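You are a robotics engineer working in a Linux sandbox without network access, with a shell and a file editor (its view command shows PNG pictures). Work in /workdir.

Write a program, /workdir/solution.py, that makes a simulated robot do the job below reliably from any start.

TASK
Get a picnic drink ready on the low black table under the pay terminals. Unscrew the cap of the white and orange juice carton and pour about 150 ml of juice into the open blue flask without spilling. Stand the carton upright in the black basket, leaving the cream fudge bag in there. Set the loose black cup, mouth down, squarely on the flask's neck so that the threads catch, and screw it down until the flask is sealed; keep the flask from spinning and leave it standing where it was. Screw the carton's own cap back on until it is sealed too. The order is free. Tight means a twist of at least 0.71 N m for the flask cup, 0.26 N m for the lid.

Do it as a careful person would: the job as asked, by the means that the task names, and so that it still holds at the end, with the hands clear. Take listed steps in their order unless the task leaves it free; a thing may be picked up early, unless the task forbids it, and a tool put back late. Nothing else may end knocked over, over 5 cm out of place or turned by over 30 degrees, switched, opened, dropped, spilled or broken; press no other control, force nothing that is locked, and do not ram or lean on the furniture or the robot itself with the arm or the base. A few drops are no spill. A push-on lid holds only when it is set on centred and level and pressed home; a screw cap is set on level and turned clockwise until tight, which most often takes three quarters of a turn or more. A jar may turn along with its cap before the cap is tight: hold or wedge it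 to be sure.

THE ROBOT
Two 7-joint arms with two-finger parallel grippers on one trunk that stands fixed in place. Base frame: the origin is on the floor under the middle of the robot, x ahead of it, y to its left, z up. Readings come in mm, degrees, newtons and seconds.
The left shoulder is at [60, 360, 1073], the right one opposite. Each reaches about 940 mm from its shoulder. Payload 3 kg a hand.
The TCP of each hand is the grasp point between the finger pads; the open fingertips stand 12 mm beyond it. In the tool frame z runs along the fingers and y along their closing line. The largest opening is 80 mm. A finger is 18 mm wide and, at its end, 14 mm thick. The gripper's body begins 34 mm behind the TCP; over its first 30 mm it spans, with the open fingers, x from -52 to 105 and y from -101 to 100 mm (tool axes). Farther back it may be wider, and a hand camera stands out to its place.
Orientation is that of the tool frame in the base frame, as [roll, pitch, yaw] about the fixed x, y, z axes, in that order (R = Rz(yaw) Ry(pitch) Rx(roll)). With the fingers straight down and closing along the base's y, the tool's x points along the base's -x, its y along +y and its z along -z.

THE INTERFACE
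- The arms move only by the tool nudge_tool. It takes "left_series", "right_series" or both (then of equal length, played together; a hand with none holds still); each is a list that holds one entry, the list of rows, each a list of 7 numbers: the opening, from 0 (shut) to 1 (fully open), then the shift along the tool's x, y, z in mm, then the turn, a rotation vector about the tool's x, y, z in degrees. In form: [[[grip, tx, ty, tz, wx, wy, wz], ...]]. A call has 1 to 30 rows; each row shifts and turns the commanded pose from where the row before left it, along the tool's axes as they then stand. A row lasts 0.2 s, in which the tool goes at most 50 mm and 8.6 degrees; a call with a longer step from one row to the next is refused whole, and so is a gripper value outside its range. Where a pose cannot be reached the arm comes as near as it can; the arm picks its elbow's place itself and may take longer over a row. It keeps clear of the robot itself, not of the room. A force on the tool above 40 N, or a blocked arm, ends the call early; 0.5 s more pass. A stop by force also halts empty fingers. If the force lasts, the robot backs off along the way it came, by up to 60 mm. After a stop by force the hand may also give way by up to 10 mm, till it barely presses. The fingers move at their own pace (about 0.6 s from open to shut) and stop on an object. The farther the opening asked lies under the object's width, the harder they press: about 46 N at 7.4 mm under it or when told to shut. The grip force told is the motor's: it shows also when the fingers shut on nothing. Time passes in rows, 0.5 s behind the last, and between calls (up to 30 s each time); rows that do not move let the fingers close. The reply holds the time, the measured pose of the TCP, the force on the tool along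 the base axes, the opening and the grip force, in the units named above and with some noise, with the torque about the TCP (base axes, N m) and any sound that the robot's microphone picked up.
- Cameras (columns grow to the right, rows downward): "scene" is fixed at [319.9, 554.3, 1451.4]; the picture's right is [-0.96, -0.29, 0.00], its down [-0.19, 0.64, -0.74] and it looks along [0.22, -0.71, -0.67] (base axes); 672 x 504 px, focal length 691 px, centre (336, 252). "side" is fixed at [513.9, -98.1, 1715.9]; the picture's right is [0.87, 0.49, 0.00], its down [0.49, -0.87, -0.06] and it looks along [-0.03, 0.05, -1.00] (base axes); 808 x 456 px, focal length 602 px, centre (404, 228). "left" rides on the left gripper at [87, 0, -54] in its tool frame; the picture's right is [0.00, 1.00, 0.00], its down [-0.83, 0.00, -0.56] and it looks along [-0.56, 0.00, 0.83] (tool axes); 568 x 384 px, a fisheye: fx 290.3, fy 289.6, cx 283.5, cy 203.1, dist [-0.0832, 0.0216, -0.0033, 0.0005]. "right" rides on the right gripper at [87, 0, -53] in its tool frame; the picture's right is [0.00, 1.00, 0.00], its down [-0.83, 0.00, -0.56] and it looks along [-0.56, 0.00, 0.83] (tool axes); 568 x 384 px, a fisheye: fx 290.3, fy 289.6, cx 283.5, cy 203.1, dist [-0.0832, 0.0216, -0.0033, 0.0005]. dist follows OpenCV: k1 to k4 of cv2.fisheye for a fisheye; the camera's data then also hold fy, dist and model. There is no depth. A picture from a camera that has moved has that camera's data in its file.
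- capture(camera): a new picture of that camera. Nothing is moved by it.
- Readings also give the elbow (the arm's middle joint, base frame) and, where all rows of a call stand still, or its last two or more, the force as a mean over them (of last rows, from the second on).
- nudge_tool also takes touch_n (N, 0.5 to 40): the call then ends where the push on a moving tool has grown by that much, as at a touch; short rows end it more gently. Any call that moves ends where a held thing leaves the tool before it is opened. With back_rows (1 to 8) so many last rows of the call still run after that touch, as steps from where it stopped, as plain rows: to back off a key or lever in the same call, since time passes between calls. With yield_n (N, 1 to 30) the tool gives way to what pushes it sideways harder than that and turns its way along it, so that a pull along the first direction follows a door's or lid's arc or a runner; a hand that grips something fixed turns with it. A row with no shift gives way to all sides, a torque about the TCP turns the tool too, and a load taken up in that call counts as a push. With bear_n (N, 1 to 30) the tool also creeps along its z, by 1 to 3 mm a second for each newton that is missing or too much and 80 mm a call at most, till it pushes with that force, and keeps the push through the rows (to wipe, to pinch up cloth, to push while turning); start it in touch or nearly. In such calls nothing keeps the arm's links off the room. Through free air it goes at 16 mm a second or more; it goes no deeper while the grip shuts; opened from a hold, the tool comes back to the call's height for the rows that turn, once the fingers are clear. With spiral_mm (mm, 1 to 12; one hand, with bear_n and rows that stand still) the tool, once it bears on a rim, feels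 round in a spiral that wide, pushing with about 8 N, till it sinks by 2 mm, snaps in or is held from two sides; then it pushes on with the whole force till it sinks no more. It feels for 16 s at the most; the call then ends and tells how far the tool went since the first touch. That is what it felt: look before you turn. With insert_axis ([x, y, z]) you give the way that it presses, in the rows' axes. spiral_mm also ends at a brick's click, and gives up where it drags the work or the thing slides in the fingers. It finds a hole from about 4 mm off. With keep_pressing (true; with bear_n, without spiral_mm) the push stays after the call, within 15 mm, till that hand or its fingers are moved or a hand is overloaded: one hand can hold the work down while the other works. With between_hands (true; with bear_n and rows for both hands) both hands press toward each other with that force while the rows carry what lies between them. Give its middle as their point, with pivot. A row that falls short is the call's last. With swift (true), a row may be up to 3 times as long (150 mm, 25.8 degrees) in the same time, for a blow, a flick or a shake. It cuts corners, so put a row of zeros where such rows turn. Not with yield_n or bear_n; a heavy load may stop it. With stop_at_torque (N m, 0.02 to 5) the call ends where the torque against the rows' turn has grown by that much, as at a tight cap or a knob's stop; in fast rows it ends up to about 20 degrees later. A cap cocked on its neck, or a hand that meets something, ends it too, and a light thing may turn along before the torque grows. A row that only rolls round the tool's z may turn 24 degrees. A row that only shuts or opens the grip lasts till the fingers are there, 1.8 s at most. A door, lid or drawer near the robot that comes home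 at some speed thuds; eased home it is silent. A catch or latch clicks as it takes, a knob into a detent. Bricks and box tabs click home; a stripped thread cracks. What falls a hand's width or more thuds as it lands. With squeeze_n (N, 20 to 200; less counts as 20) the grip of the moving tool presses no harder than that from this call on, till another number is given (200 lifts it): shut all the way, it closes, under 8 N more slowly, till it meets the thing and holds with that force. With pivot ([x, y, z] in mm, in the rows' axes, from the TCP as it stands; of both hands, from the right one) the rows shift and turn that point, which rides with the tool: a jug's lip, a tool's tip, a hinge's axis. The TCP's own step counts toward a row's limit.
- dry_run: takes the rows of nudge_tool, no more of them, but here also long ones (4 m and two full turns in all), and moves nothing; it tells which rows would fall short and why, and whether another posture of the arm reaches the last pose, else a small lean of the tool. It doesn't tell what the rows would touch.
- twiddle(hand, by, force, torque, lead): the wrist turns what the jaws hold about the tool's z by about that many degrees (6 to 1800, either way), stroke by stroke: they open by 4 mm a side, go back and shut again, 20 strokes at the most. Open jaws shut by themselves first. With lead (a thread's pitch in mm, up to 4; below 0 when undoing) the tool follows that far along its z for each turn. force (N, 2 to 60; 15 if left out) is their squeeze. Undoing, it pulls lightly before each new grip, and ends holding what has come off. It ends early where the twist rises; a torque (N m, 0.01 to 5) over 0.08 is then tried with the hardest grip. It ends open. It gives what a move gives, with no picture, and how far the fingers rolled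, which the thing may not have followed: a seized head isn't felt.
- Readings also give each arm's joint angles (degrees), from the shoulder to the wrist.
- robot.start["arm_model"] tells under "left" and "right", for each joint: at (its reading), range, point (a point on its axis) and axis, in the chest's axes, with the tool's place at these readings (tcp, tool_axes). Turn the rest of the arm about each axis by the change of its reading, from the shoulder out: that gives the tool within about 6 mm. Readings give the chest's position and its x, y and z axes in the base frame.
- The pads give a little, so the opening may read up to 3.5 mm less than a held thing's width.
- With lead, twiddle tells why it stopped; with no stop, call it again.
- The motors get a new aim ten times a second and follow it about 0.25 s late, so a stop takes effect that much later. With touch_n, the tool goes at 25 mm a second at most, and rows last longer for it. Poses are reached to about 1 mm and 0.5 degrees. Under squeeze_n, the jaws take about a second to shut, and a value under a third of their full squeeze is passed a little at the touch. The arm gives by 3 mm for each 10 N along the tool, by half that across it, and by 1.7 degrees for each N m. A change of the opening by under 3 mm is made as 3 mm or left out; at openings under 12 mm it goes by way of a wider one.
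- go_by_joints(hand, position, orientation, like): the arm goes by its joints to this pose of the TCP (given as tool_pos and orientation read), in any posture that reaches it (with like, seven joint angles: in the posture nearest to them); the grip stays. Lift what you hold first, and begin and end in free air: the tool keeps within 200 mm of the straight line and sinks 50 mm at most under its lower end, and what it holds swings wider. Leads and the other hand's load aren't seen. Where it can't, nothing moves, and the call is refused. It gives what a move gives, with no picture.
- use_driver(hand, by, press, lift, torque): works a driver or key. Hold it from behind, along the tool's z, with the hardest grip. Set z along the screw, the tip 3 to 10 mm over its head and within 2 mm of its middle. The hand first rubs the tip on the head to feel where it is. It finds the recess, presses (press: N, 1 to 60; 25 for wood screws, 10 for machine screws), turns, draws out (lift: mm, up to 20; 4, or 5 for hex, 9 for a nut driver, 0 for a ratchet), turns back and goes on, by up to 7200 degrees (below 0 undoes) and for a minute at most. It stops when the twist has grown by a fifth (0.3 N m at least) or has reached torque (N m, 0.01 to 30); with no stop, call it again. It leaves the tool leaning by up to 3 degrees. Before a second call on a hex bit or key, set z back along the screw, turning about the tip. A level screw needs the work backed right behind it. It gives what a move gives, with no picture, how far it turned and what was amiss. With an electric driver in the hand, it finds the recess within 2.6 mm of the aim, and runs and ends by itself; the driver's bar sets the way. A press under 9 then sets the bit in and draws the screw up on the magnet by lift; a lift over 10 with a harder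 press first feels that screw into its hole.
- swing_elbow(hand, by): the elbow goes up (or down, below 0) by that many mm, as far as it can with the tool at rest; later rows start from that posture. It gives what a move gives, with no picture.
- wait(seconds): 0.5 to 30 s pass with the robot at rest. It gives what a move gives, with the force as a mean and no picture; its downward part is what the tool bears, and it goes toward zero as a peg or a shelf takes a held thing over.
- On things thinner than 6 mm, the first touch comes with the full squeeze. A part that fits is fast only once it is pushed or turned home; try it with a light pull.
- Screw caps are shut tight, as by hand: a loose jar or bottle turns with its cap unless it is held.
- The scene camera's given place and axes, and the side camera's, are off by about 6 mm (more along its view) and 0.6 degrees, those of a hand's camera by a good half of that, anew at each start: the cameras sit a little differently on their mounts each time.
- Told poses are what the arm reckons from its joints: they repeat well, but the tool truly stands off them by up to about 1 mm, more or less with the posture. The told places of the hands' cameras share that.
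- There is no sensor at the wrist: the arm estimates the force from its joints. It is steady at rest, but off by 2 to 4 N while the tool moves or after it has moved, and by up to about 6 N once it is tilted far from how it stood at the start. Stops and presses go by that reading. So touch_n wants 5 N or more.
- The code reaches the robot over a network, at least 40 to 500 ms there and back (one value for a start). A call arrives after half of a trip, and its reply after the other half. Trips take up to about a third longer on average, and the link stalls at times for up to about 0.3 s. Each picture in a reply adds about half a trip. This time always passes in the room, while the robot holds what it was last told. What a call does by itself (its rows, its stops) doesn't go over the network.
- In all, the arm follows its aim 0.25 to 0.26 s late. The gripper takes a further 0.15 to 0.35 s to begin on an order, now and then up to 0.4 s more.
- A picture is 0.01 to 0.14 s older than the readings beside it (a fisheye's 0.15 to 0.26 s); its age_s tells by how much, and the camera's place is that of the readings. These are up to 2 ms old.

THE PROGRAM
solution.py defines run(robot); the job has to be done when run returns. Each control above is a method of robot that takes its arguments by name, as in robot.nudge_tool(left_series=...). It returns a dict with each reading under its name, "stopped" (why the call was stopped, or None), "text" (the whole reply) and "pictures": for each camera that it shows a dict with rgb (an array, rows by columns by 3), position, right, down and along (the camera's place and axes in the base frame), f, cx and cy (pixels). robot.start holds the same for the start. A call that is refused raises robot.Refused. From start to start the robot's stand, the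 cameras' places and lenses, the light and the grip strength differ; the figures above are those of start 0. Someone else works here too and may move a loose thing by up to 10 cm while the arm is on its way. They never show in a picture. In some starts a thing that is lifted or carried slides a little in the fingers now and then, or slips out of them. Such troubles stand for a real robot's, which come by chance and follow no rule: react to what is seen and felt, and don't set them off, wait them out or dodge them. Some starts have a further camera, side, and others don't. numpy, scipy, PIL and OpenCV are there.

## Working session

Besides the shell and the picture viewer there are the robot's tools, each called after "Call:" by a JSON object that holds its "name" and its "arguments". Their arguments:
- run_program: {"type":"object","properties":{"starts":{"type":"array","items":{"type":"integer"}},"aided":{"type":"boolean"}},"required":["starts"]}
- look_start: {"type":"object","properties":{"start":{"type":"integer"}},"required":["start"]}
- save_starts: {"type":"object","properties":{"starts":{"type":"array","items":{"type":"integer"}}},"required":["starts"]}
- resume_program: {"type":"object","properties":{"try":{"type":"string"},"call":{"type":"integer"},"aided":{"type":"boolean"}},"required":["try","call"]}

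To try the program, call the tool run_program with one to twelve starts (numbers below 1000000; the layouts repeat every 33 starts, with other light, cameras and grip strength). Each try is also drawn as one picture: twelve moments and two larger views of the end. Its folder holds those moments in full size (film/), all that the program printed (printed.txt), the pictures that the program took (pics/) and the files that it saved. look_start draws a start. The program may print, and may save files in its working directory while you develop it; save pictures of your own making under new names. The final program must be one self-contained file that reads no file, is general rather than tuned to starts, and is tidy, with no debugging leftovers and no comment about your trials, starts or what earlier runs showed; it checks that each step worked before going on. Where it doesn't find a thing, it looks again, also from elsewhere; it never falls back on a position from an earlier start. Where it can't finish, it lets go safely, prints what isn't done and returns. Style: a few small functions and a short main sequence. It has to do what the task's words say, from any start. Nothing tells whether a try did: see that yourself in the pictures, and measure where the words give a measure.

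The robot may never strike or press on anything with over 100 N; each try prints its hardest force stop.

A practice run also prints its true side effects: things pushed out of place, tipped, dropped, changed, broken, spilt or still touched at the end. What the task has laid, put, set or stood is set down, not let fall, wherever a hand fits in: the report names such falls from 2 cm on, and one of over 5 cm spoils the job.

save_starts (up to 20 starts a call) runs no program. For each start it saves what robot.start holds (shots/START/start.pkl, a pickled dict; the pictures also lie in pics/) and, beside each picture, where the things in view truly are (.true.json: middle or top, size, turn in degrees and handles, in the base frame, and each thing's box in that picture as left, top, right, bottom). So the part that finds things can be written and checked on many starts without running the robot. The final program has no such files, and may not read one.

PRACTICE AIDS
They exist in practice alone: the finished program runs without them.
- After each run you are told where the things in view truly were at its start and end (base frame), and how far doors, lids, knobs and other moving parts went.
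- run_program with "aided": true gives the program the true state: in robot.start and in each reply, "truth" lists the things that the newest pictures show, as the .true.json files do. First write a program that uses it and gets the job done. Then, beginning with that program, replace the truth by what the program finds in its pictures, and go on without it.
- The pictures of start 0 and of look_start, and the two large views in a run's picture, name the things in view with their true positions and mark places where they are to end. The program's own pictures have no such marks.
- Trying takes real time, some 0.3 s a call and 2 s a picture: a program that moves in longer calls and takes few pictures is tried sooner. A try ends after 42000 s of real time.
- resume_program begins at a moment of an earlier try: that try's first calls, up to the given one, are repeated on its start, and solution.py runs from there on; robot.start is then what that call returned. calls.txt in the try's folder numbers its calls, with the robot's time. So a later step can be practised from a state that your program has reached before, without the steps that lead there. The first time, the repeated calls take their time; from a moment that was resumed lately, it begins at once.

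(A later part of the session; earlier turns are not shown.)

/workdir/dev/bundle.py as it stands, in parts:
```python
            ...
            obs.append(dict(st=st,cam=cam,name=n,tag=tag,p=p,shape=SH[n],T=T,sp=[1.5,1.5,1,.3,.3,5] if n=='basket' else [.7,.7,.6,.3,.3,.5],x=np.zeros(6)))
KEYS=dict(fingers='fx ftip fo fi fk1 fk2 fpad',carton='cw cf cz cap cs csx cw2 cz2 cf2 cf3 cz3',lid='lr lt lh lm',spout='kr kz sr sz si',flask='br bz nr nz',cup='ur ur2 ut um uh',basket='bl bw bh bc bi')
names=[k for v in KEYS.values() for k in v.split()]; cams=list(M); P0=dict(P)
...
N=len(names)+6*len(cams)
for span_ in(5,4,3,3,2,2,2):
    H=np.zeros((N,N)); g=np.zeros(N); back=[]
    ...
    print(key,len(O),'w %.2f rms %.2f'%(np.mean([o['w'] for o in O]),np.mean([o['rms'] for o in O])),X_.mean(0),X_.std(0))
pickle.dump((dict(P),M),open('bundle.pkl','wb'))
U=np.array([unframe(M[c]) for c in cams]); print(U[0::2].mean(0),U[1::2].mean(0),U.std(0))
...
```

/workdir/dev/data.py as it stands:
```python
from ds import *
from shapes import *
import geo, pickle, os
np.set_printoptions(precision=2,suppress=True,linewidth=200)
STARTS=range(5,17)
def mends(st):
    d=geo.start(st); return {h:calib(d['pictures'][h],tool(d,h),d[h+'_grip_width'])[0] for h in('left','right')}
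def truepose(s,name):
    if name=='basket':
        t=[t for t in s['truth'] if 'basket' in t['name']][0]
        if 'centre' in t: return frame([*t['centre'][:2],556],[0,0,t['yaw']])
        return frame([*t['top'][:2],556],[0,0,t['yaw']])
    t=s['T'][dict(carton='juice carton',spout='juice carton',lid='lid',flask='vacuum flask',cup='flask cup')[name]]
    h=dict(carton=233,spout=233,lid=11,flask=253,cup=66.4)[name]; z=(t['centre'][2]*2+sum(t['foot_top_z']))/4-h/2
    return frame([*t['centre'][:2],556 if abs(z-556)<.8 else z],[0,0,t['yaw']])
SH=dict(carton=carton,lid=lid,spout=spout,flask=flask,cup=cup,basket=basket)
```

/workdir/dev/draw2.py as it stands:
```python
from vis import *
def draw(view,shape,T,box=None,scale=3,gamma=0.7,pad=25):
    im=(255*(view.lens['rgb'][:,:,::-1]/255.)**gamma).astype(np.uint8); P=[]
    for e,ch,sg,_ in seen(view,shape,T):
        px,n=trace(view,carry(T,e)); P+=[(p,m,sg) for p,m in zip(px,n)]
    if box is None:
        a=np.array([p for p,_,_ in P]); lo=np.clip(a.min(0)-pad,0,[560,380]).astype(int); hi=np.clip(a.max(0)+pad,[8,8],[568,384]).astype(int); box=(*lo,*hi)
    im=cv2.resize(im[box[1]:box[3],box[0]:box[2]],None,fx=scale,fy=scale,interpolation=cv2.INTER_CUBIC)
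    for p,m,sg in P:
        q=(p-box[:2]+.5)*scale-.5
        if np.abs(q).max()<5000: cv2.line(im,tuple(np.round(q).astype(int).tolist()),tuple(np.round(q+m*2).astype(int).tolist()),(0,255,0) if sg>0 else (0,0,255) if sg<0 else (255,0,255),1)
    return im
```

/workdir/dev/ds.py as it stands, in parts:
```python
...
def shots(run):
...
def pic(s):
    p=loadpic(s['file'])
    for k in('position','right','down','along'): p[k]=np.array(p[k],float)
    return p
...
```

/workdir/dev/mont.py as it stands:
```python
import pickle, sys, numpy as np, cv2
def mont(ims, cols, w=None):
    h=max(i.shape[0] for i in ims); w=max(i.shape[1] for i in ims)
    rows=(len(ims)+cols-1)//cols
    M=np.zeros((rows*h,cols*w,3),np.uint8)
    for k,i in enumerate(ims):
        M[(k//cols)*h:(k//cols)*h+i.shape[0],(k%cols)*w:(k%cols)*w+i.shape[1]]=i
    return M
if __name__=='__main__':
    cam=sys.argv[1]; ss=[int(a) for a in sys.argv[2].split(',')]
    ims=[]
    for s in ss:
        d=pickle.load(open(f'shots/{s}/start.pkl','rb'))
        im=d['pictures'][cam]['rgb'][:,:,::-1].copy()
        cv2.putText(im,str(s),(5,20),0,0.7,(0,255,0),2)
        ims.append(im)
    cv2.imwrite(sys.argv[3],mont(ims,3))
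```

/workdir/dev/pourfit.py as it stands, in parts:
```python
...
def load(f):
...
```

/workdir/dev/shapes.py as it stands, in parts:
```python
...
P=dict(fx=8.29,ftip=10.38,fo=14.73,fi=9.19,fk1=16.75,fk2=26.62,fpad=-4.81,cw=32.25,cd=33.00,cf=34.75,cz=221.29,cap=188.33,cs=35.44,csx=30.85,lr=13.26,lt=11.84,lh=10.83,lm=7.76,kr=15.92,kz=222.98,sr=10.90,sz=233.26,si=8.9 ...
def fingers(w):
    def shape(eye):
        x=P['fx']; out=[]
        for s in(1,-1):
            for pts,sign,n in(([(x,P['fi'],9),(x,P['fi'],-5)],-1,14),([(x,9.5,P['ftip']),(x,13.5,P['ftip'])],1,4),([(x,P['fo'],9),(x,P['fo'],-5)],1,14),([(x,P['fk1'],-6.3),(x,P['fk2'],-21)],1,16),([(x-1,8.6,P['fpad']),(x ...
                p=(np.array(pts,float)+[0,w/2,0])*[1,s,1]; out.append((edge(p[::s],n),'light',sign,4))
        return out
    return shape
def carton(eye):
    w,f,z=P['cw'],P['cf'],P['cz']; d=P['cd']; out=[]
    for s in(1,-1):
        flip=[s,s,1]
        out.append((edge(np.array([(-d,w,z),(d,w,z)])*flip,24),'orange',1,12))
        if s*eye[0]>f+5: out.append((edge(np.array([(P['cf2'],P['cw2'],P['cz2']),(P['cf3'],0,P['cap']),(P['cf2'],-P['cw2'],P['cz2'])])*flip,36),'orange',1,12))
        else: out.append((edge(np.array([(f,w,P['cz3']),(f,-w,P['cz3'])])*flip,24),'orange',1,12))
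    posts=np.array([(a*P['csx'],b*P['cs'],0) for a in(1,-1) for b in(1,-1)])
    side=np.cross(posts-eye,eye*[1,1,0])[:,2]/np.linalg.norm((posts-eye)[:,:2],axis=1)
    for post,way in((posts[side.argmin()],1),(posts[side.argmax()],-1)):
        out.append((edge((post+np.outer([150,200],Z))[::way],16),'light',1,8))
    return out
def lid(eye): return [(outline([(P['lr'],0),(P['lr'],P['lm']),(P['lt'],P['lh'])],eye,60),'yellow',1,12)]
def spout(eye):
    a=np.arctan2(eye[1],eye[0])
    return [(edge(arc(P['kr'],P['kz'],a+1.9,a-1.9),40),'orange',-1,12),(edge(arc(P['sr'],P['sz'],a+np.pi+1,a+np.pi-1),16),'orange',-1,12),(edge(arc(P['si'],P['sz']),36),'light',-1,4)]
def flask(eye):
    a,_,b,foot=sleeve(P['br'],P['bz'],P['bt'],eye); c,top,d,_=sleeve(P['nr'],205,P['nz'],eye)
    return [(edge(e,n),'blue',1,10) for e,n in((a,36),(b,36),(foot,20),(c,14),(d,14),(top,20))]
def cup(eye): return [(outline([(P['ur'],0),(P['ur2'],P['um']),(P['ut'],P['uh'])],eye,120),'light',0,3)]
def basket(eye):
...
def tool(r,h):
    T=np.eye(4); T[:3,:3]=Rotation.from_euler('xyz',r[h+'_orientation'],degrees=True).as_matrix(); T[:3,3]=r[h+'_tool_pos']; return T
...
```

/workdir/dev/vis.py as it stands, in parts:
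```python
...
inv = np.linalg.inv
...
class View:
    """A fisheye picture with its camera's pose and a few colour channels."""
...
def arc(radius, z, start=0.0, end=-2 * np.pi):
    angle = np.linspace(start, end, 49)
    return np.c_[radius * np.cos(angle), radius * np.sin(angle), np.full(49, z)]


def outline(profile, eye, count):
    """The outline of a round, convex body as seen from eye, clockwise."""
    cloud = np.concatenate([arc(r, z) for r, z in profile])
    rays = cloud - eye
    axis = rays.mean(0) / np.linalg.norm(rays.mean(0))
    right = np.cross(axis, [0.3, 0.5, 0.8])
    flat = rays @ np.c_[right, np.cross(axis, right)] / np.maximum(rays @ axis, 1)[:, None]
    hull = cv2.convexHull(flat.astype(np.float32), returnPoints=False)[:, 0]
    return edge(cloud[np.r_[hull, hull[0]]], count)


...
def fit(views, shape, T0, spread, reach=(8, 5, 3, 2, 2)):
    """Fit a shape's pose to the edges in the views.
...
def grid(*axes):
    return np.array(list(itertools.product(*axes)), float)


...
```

View /workdir/dev/m1.png

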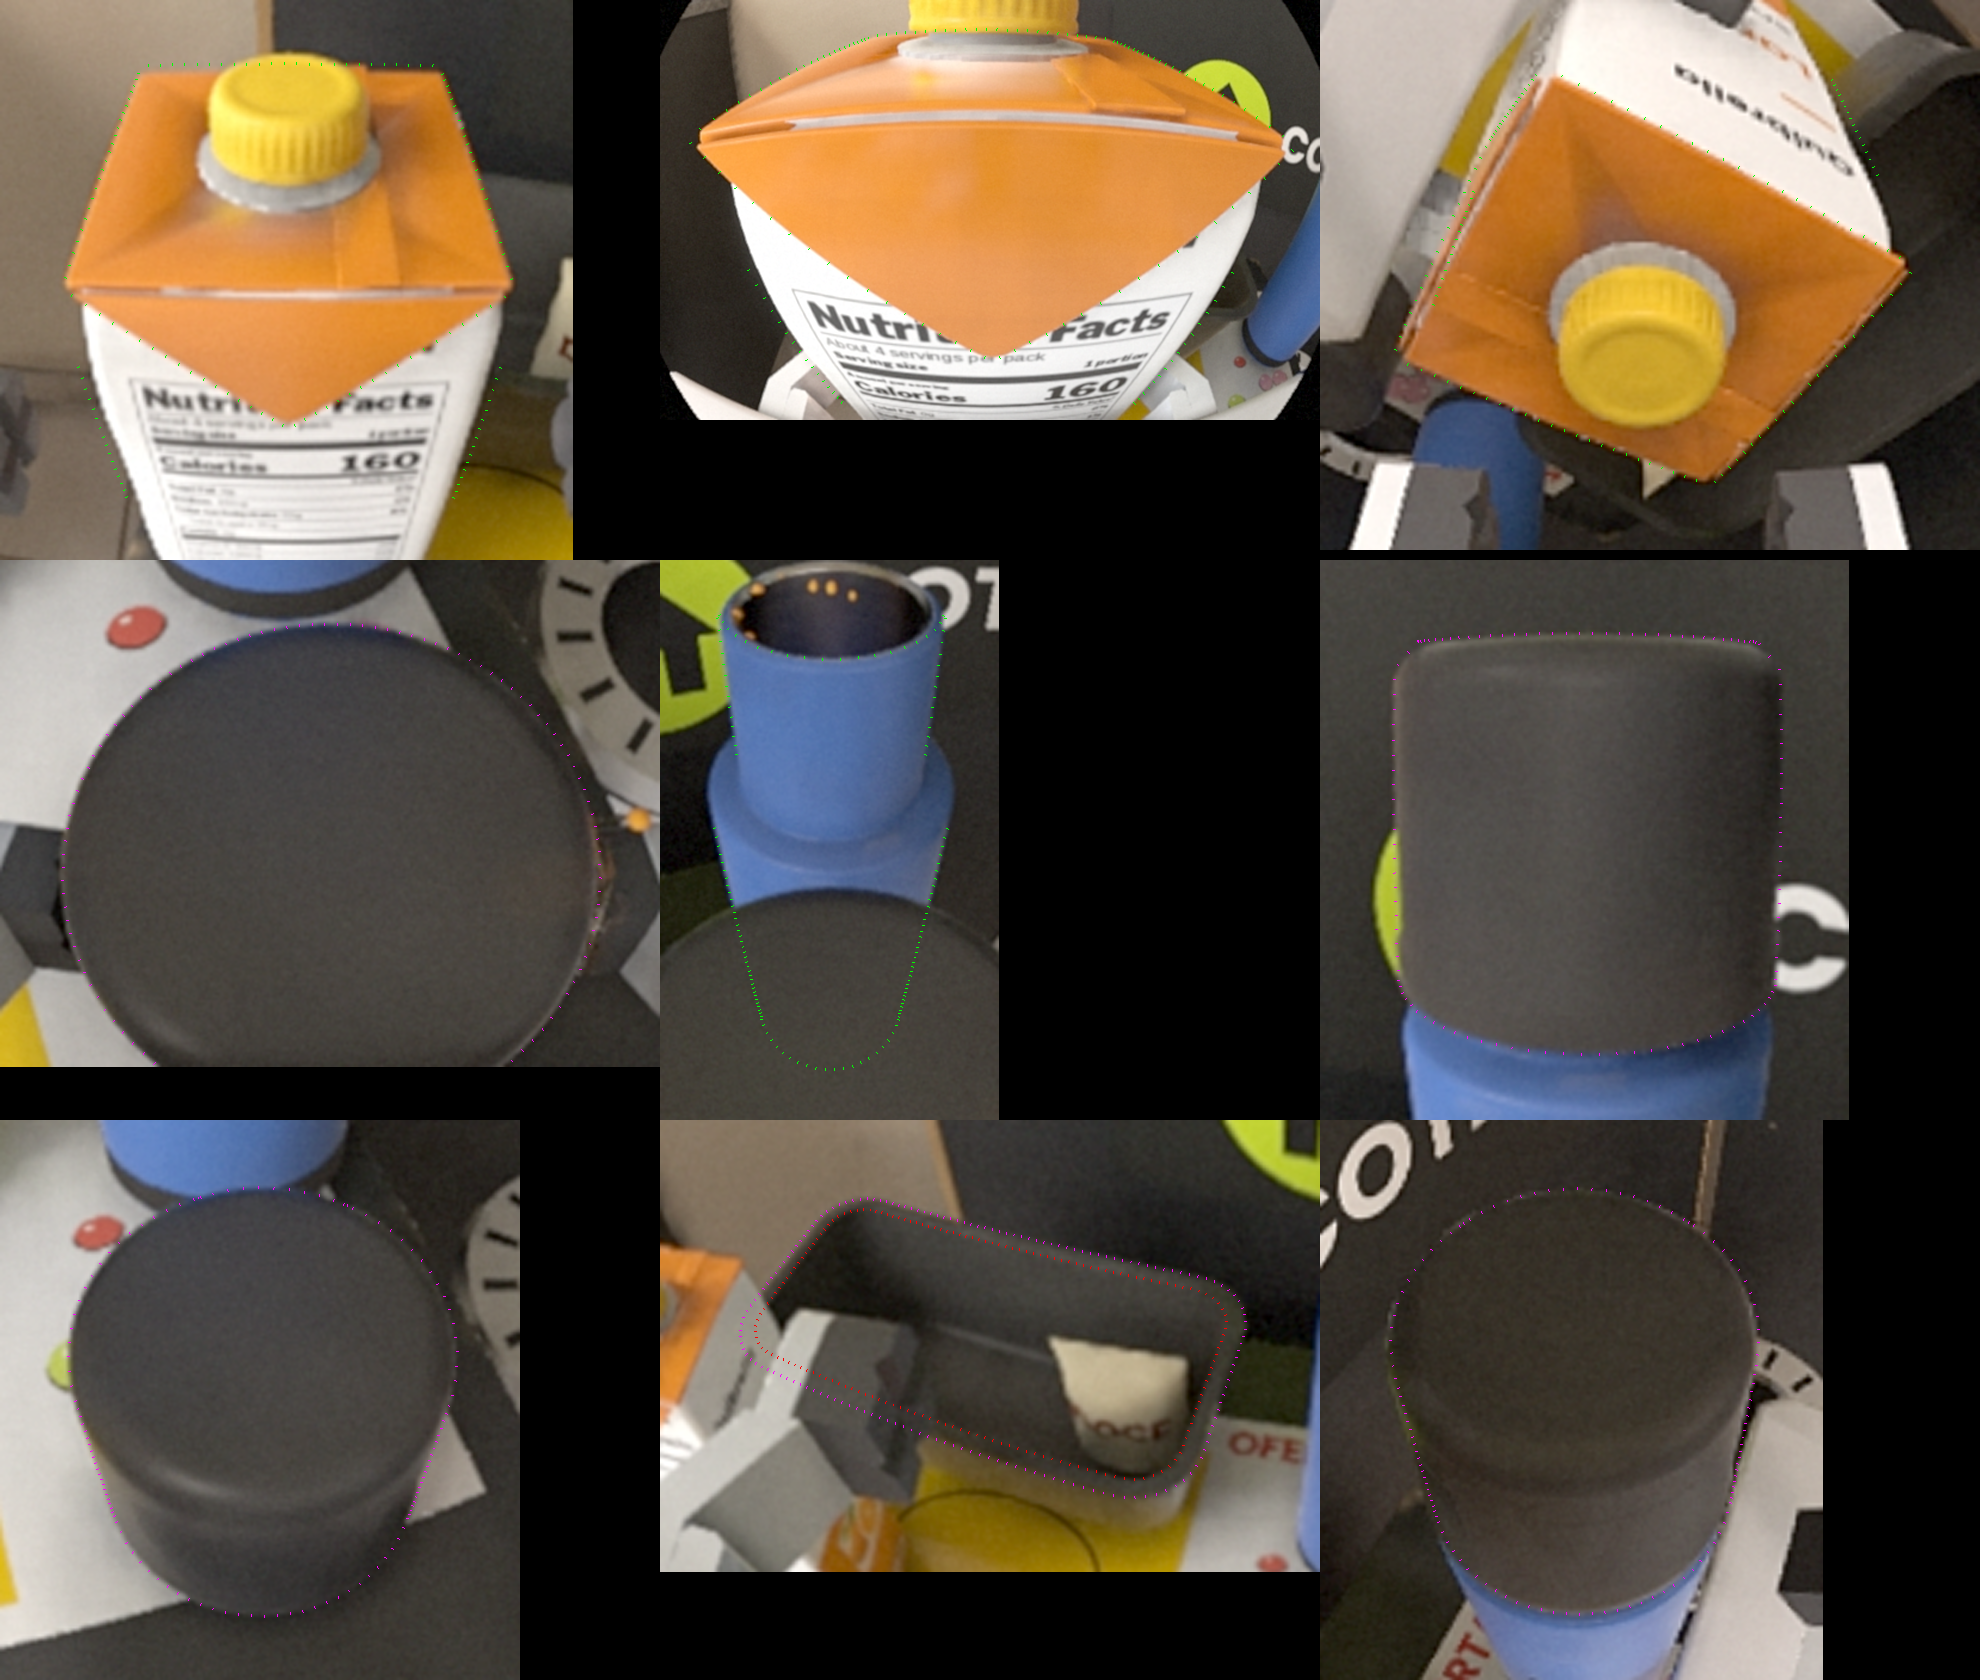

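```bash
cd /workdir/dev; python - <<'E'
import pickle,re
P,M=pickle.load(open('bundle.pkl','rb'))
P.update(cs=32.5,csx=32.5,cd=33,cf=35,cz3=219,cw2=32,fx=8.5,ftip=10.3,fpad=-4.8,fk1=16.7,fk2=26.5)
s=open('shapes.py').read()
a=s.index('P=dict('); b=s.index('def fingers')
s=s[:a]+'P=dict('+','.join(f'{k}={v:.2f}' for k,v in P.items())+')\n'+s[b:]
a=s.index('def carton'); b=s.index("    posts=")
s=s[:a]+'''def lathe(*profile): return np.concatenate([arc(r,z) for r,z in profile])
def square(a,b,z): return grid((a,-a),(b,-b),[z])
def carton(eye):
    cloud=np.r_[square(P['cd'],P['cw'],P['cz']),square(P['cf'],P['cw2'],P['cz3'])]
    if abs(eye[0])>40: cloud=np.r_[cloud,[[np.sign(eye[0])*P['cf3'],0,P['cap']]]]
    out=[(outline(cloud,eye,120),'orange',1,9)]
'''+s[b:]
s=s.replace("((posts[side.argmin()],1),(posts[side.argmax()],-1))","((posts[side.argmin()],-1),(posts[side.argmax()],1))")
s=s.replace("outline([(P['lr'],0),(P['lr'],P['lm']),(P['lt'],P['lh'])]","outline(lathe((P['lr'],0),(P['lr'],P['lm']),(P['lt'],P['lh']))").replace("outline([(P['ur'],0),(P['ur2'],P['um']),(P['ut'],P['uh'])]","outline(lathe((P['ur'],0),(P['ur2'],P['um']),(P['ut'],P['uh']))")
s=s.replace("'yellow',1,12","'yellow',1,8").replace("'orange',-1,12","'orange',-1,8").replace("'blue',1,10","'blue',1,6")
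open('shapes.py','w').write(s)
s=open('vis.py').read()
s=s.replace("def outline(profile, eye, count):","def outline(cloud, eye, count):").replace("    cloud = np.concatenate([arc(r, z) for r, z in profile])\n","")
open('vis.py','w').write(s)
s=open('bundle.py').read()
s=s.replace("carton='cw cf cz cap cs csx cw2 cz2 cf2 cf3 cz3'","carton='cd cw cf cz cap cs csx cw2 cf3 cz3'").replace("for span_ in(5,4,3,3,2,2,2)","for span_ in(6,5,4,3,3,3,2,2)")
open('bundle.py','w').write(s)
E
python bundle.py | grep -v "^[3456] " | grep "^2\|carton'\|finger-only" | cut -c1-900 | tail -16
python - <<'E'
from data import *
from draw2 import draw
from mont import mont
P.update(pickle.load(open('bundle.pkl','rb'))[0])
st=8; M=mends(st); S=shots(f'011_start{st}'); ims=[]
for tag,cam,name in[('carton765','right','carton'),('held','right','carton'),('lid830','left','carton'),('carton850','right','carton'),('tilt55','right','carton'),('survey','right','carton')]:
    s=[s for s in S if s['tag']==tag and s['cam']==cam][0]; v=View(pic(s),M[cam]); T0=truepose(s,name)
    if tag=='tilt55': h=[s for s in S if s['tag']=='held'][0]; T0=tool(s['r'],'right')@inv(tool(h['r'],'right'))@truepose(h,name)
    T,q=fit([v],SH[name],T0,[1,1,1,.3,.3,3]); im=draw(v,SH[name],T,scale=3); k=min(660/im.shape[1],560/im.shape[0])
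    ims.append(draw(v,SH[name],T,scale=3*k)); print(tag,name,q)
cv2.imwrite('m1.png',mont(ims,3))
E
```

```text
2 fx=8.30, ftip=10.28, fo=14.78, fi=9.22, fk1=16.74, fk2=26.57, fpad=-4.95, cd=32.31, cw=32.38, cf=35.47, cz=221.22, cap=188.82, cs=33.30, csx=31.59, cw2=29.71, cf3=34.97, cz3=220.08, lr=13.28, lt=11.89, lh=10.83, lm=7.81, kr=15.93, kz=223.00, sr=10.92, sz=233.33, si=8.95, br=37.71, bz=12.86, nr=27.13, nz=255.65, ur=37.35, ur2=33.83, ut=29.68, um=60.39, uh=65.25, bl=130.84, bw=68.29, bh=82.95, bc=32.17, bi=9.62
('survey', 'left', 'carton') 12 w 0.63 rms 0.46 [-0.11  0.1   0.12  0.13  0.06  0.1 ] [0.08 0.11 0.12 0.07 0.06 0.05]
('survey', 'right', 'carton') 12 w 0.62 rms 0.48 [ 0.02  0.14  0.3   0.03 -0.03  0.04] [0.19 0.2  0.22 0.15 0.12 0.02]
('carton850', 'right', 'carton') 12 w 0.61 rms 0.53 [-0.2  -0.05  0.53 -0.01  0.01  0.07] [0.16 0.1  0.18 0.07 0.1  0.04]
('carton765', 'right', 'carton') 12 w 0.63 rms 0.44 [-0.39 -0.17  0.88  0.04  0.1   0.12] [0.13 0.25 0.35 0.09 0.06 0.05]
('around', 'right', 'carton') 12 w 0.57 rms 0.39 [-0.15 -0.19 -0.02  0.03 -0.03 -0.09] [0.2  0.24 0.35 0.05 0.06 0.14]
('held', 'right', 'carton') 12 w 0.57 rms 0.43 [ 0.54 -0.21 -0.44  0.03 -0.06 -0.01] [0.21 0.36 0.22 0.05 0.05 0.07]
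('lid870', 'left', 'carton') 12 w 0.57 rms 0.37 [ 0.07 -0.17 -0.39 -0.16 -0.08  0.05] [0.17 0.18 0.21 0.11 0.1  0.09]
('lid830', 'left', 'carton') 12 w 0.61 rms 0.34 [ 0.01 -0.19 -0.5  -0.14 -0.07  0.  ] [0.17 0.15 0.3  0.11 0.1  0.06]
('spout0', 'left', 'carton') 12 w 0.54 rms 0.39 [-0.02 -0.03 -0.5  -0.07 -0.02 -0.03] [0.15 0.14 0.15 0.07 0.1  0.09]
('spout880', 'left', 'carton') 10 w 0.58 rms 0.37 [ 0.24 -0.16 -0.02 -0.11 -0.19 -0.02] [0.38 0.28 0.42 0.22 0.22 0.13]
('spout840', 'left', 'carton') 10 w 0.57 rms 0.37 [ 0.24 -0.09  0.03 -0.09 -0.19 -0.07] [0.22 0.22 0.28 0.14 0.14 0.14]
('left carton', 'right', 'carton') 10 w 0.69 rms 0.33 [ 0.01 -0.25  0.23  0.03  0.15  0.04] [0.28 0.31 0.38 0.1  0.06 0.13]
('left carton', 'right', 'lid') 10 w 0.82 rms 0.27 [-0.17  0.   -0.35 -0.01 -0.01  0.  ] [0.11 0.6  0.31 0.02 0.03 0.  ]
('flask0', 'right', 'carton') 12 w 0.54 rms 0.48 [ 0.73 -0.16 -0.12 -0.05 -0.04  0.04] [0.34 0.35 0.26 0.09 0.14 0.11]
finger-only error [ 0.42  0.01  0.16  0.   -0.21  0.04] [ 0.14  0.32 -0.35  0.22 -0.11 -0.05] [0.45 0.31 0.33 0.2  0.19 0.1 ]
carton765 carton 0.875
held carton 0.8092105263157895
lid830 carton 0.9013157894736842
carton850 carton 0.9013157894736842
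tilt55 carton 0.625
survey carton 0.8355263157894737
```

View /workdir/dev/m1.png

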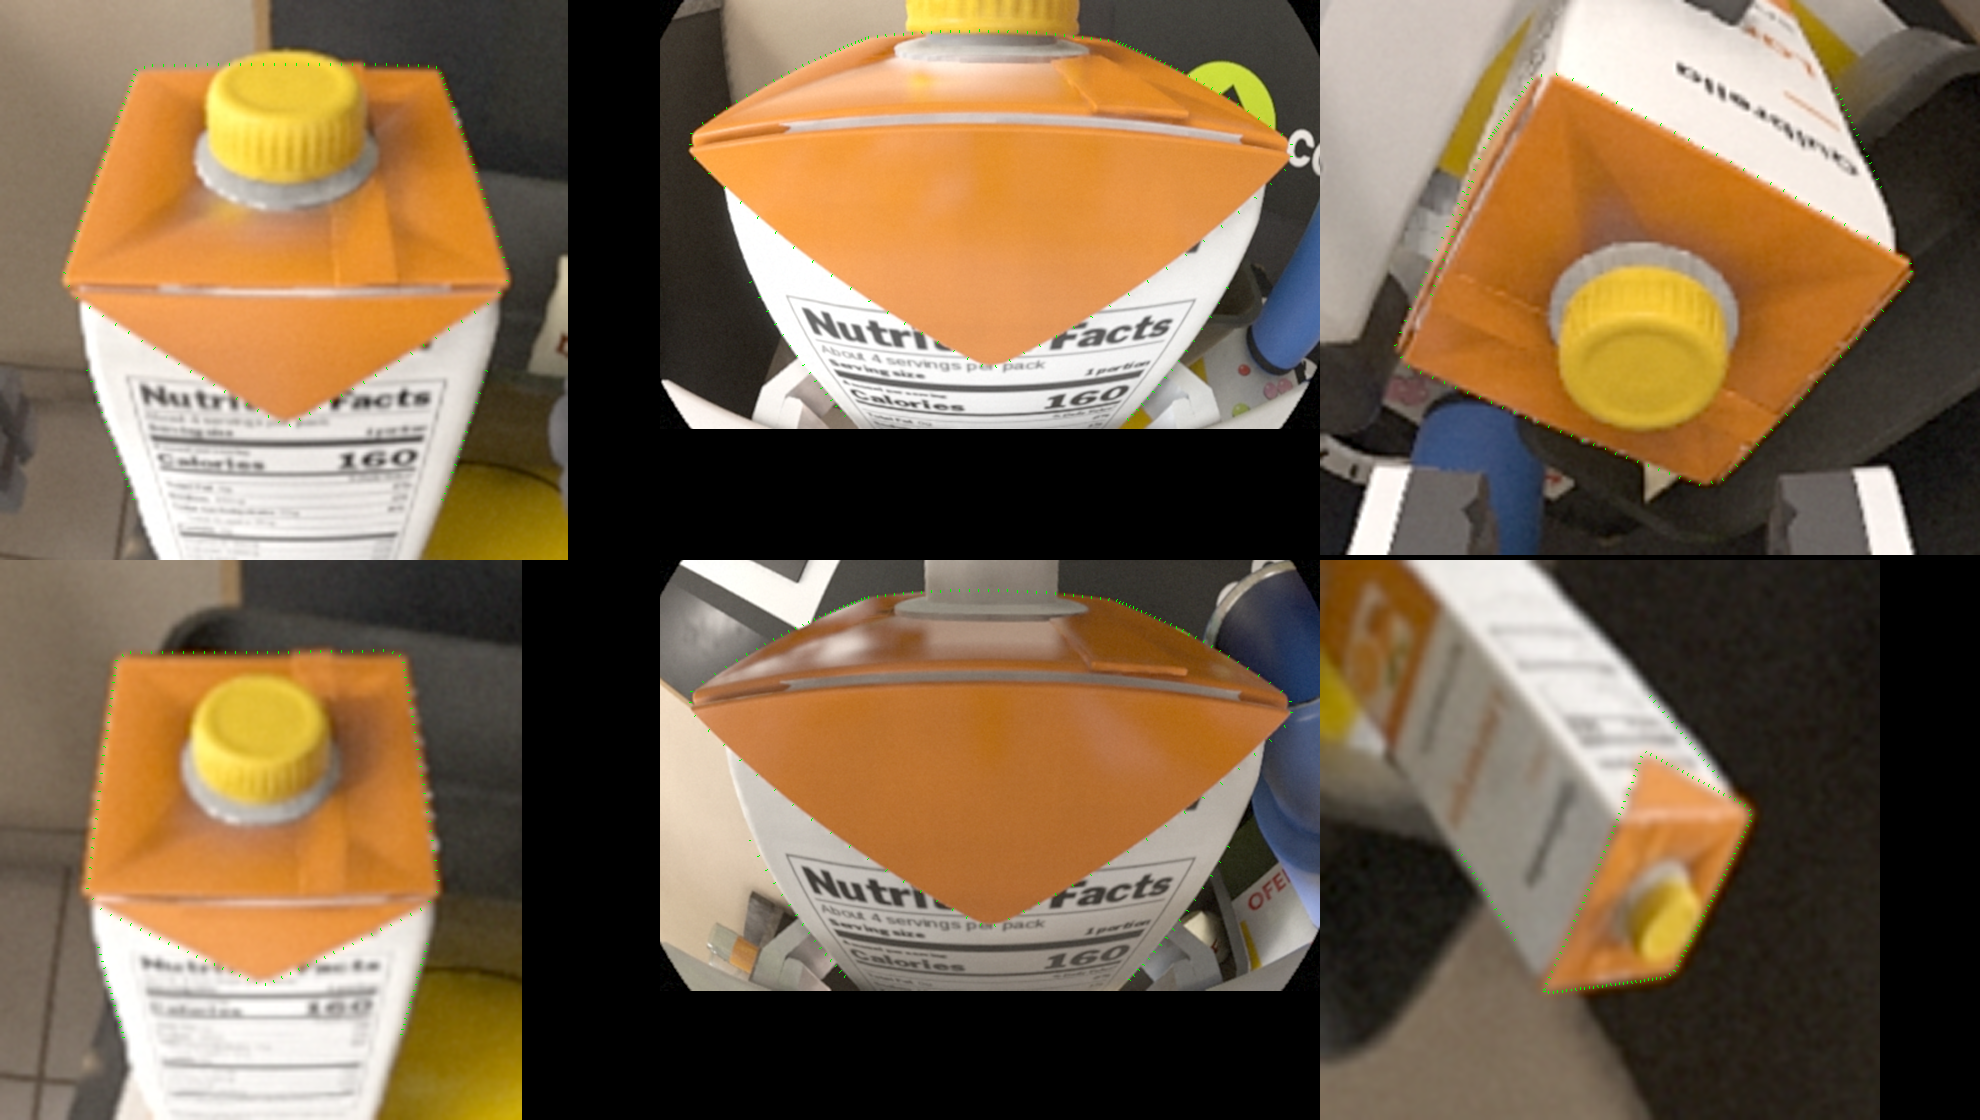

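```bash
cd /workdir/dev; cat shapes.py | head -5 | cut -c1-700; sed -n 1,200p kin.py | head -70; sed -n 1,80p sim.py
```

```text
from vis import *
P=dict(fx=8.50,ftip=10.30,fo=14.76,fi=9.22,fk1=16.70,fk2=26.50,fpad=-4.80,cw=32.39,cd=33.00,cf=35.00,cz=220.89,cap=188.84,cs=32.50,csx=32.50,lr=13.23,lt=11.85,lh=10.77,lm=7.77,kr=15.87,kz=223.10,sr=10.87,sz=233.36,si=8.92,br=37.69,bz=13.23,bt=182.00,nr=27.11,nz=255.51,ur=37.21,ur2=33.70,ut=29.73,um=60.38,uh=65.06,bl=130.65,bw=68.21,bh=83.34,bc=32.14,bi=9.62,cw2=32.00,cz2=221.66,cf2=34.87,cf3=34.63,cz3=219.00,ur3=35.50,uz3=45.00,rr=24.50,rz=253.00)
def fingers(w):
    def shape(eye):
        x=P['fx']; out=[]
import numpy as np
from scipy.spatial.transform import Rotation as Rot
from scipy.optimize import least_squares
LO=np.array([-164,-99,-164,6,-164,-33,-209.]); HI=np.array([164,99,164,174,164,179,119.])
DH=[(0,0,0),(0,0,-90),(0,316,90),(82.5,0,90),(-82.5,384,-90),(0,0,90),(88,0,90)]
def toq(h,v):
    s=-1 if h=='left' else 1
    return np.radians([s*v[0],v[1],s*v[2],-v[3],s*v[4],180-v[5],s*v[6]])
def frames(h,v):
    q=toq(h,v); T=np.eye(4); T[:3,3]=[60,360 if h=='left' else -360,1073]; out=[]
    for (a,d,al),t in zip(DH,q):
        ca,sa=np.cos(np.radians(al)),np.sin(np.radians(al)); c,s=np.cos(t),np.sin(t)
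        T=T@np.array([[c,-s,0,a],[s*ca,c*ca,-sa,-sa*d],[s*sa,c*sa,ca,ca*d],[0,0,0,1]]); out.append(T)
    out.append(T@np.array([[-1,0,0,0],[0,-1,0,0],[0,0,1,207.],[0,0,0,1]]))
    return out
def fk(h,v): return frames(h,v)[-1]
SG={'left':np.array([-1,1,-1,-1,-1,-1,-1.]),'right':np.array([1,1,1,-1,1,-1,1.])}
def jac(h,v):
    F=frames(h,v); p=F[-1][:3,3]
    J=np.array([np.r_[np.cross(f[:3,2],p-f[:3,3]),f[:3,2]*200] for f in F[:7]]).T*SG[h]*np.pi/180
    return J,F[-1]
def err(T,p,R): return np.r_[p-T[:3,3],Rot.from_matrix(R@T[:3,:3].T).as_rotvec()*200]
def ik(h,p,R,v0,mid=0.0,n=80):
    v=np.array(v0,float)
    for i in range(n):
        J,T=jac(h,v); e=err(T,p,R)
        if np.linalg.norm(e)<0.05 and (mid==0 or i>30): break
        e=e*min(1,80/np.linalg.norm(e))
        Ji=J.T@np.linalg.inv(J@J.T+1e-3*np.eye(6))
        g=mid*(np.exp(-(v-LO)/15)-np.exp(-(HI-v)/15))*30
        dv=Ji@e+(np.eye(7)-Ji@J)@g
        v=np.clip(v+dv*min(1,20/(np.abs(dv).max()+1e-9)),LO,HI)
    return v,np.linalg.norm(err(fk(h,v),p,R))
def margin(v): return min((v-LO).min(),(HI-v).min())
def pose(az,dip,roll=0):
    """tool z at azimuth az, dipping by dip; roll 0: camera on the upper side"""
    a,d=np.radians([az,dip]); z=np.array([np.cos(a)*np.cos(d),np.sin(a)*np.cos(d),-np.sin(d)])
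    x=np.array([np.cos(a)*np.sin(d),np.sin(a)*np.sin(d),np.cos(d)])
    return np.c_[x,np.cross(z,x),z]@Rot.from_rotvec([0,0,np.radians(roll)]).as_matrix()
def seg(T,a,b,r,n=5):
    return [np.r_[(T@np.r_[np.array(a)+(np.array(b)-np.array(a))*t,1])[:3],r] for t in np.linspace(0,1,n)]
def spheres(h,v):
    F=frames(h,v); S={}
    S['upper']=seg(F[2],(0,0,-300),(0,0,-60),65)+seg(F[3],(0,0,-60),(0,0,60),65,3)
    S['fore']=seg(F[4],(0,0,-330),(0,0,-210),62,3)+seg(F[4],(0,75,-200),(0,85,0),42,5)
    S['wrist']=seg(F[5],(0,0,-60),(0,0,10),52,3)+seg(F[6],(0,0,-45),(0,0,70),50,4)+seg(F[7],(-30,25,-125),(-50,45,-125),28,2)+seg(F[7],(-30,-25,-125),(-50,-45,-125),28,2)
    T=F[7]; hd=[]
    for z in(-56,-78): hd+=seg(T,(0,-78,z),(0,78,z),25,7)
    hd+=seg(T,(87,0,-54),(30,0,-95),20,3)
    S['hand']=hd
    S['fing']=seg(T,(0,50,3),(0,55,-25),10,3)+seg(T,(0,-50,3),(0,-55,-25),10,3)
    return {k:np.array(s) for k,s in S.items()}
N18=np.array([0.951,-0.309,0]); U18=np.array([-0.309,-0.951,0])
def boxd(P,lo,hi):
    d=np.maximum(np.maximum(np.array(lo)-P,P-np.array(hi)),0); return np.linalg.norm(d,axis=1)
def room(P,off):
    P=P-np.array([0,off,0]); W=np.c_[P@N18,P@U18,P[:,2]]; D={}
    D['wall']=boxd(W,(826,-350,0),(900,900,2000))
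    for nm,du in(('termL',0),('termR',330)):
        c,s=np.cos(np.radians(15)),np.sin(np.radians(15))
        Q=np.c_[(W[:,0]-654)*c-(W[:,2]-985)*s,W[:,1]-du,(W[:,0]-654)*s+(W[:,2]-985)*c]
        D[nm]=np.minimum(boxd(Q,(0,-24,-3),(55,74,215)),boxd(W-[0,du,0],(715,-24,940),(830,74,1280)))
    D['cab']=boxd(P,(450,585,0),(1100,2000,900)); D['shelf']=boxd(P,(230,-1500,0),(800,-750,1800))
    a=np.radians(-10); Tb=np.c_[(P[:,0]-613)*np.cos(a)+(P[:,1]+49)*np.sin(a),-(P[:,0]-613)*np.sin(a)+(P[:,1]+49)*np.cos(a),P[:,2]]
    D['table']=boxd(Tb,(-160,-189,0),(160,189,556))
    D['robot']=boxd(P+[0,off,0],(-300,-600,690),(200,600,740))
    return D
def clear(h,v,off,skip=()):
    S=np.vstack([s for k,s in spheres(h,v).items() if k not in skip]); D=room(S[:,:3],off)
    m={k:(d-S[:,3]).min() for k,d in D.items()}; k=min(m,key=m.get); return round(m[k]),k
import sys; sys.path.insert(0,'/workdir/dev')
from kin import *
np.set_printoptions(precision=0,suppress=True,linewidth=170)
UP=np.array([0,0,1.])
def rot(axis,deg): return Rot.from_rotvec(np.radians(deg)*np.asarray(axis,float)).as_matrix()
class Sim:
    def __init__(s,off,ql=(18,-8,5,122,1,65,23),qr=(16,-21,7,145,3,55,21),quiet=False):
        s.off=off; s.q={'left':np.array(ql,float),'right':np.array(qr,float)}; s.quiet=quiet; s.log=[]
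    def T(s,h): return fk(h,s.q[h])
    def rep(s,tag,h,qs,e=0):
        c=min(clear(h,v,s.off) for v in qs); m=min(margin(v) for v in qs)
        o='right' if h=='left' else 'left'
        bt=min(between(*((v,s.q[o]) if h=='left' else (s.q[o],v))) for v in qs)
        s.q[h]=qs[-1]; s.log.append((tag,c,m,bt,e))
        if not s.quiet: print(f'{tag:14s}{h[0]} {qs[-1]} m{m:.0f} {c} arms{bt}'+(f' ERR{e:.0f}' if e>1 else ''))
    def joints(s,tag,h,p,R,like):
        v,e=ik(h,np.array(p,float),R,like); v0=s.q[h]
        s.rep(tag,h,[v0+(v-v0)*t for t in np.linspace(0,1,16)],e)
    def path(s,tag,h,P):
        v=s.q[h]; qs=[]; E=0
        for p,R in P:
            v,e=ik(h,p,R,v); qs.append(v); E=max(E,e)
        s.rep(tag,h,qs,E)
    def move(s,tag,h,p=None,R=None):
        T=s.T(h); p0,R0=T[:3,3],T[:3,:3]; p=p0 if p is None else np.array(p,float); R=R0 if R is None else R
        w=Rot.from_matrix(R@R0.T).as_rotvec(); n=int(max(np.linalg.norm(p-p0)/25,np.degrees(np.linalg.norm(w))/6,1))+1
        s.path(tag,h,[(p0+(p-p0)*k/n,Rot.from_rotvec(w*k/n).as_matrix()@R0) for k in range(1,n+1)])
```

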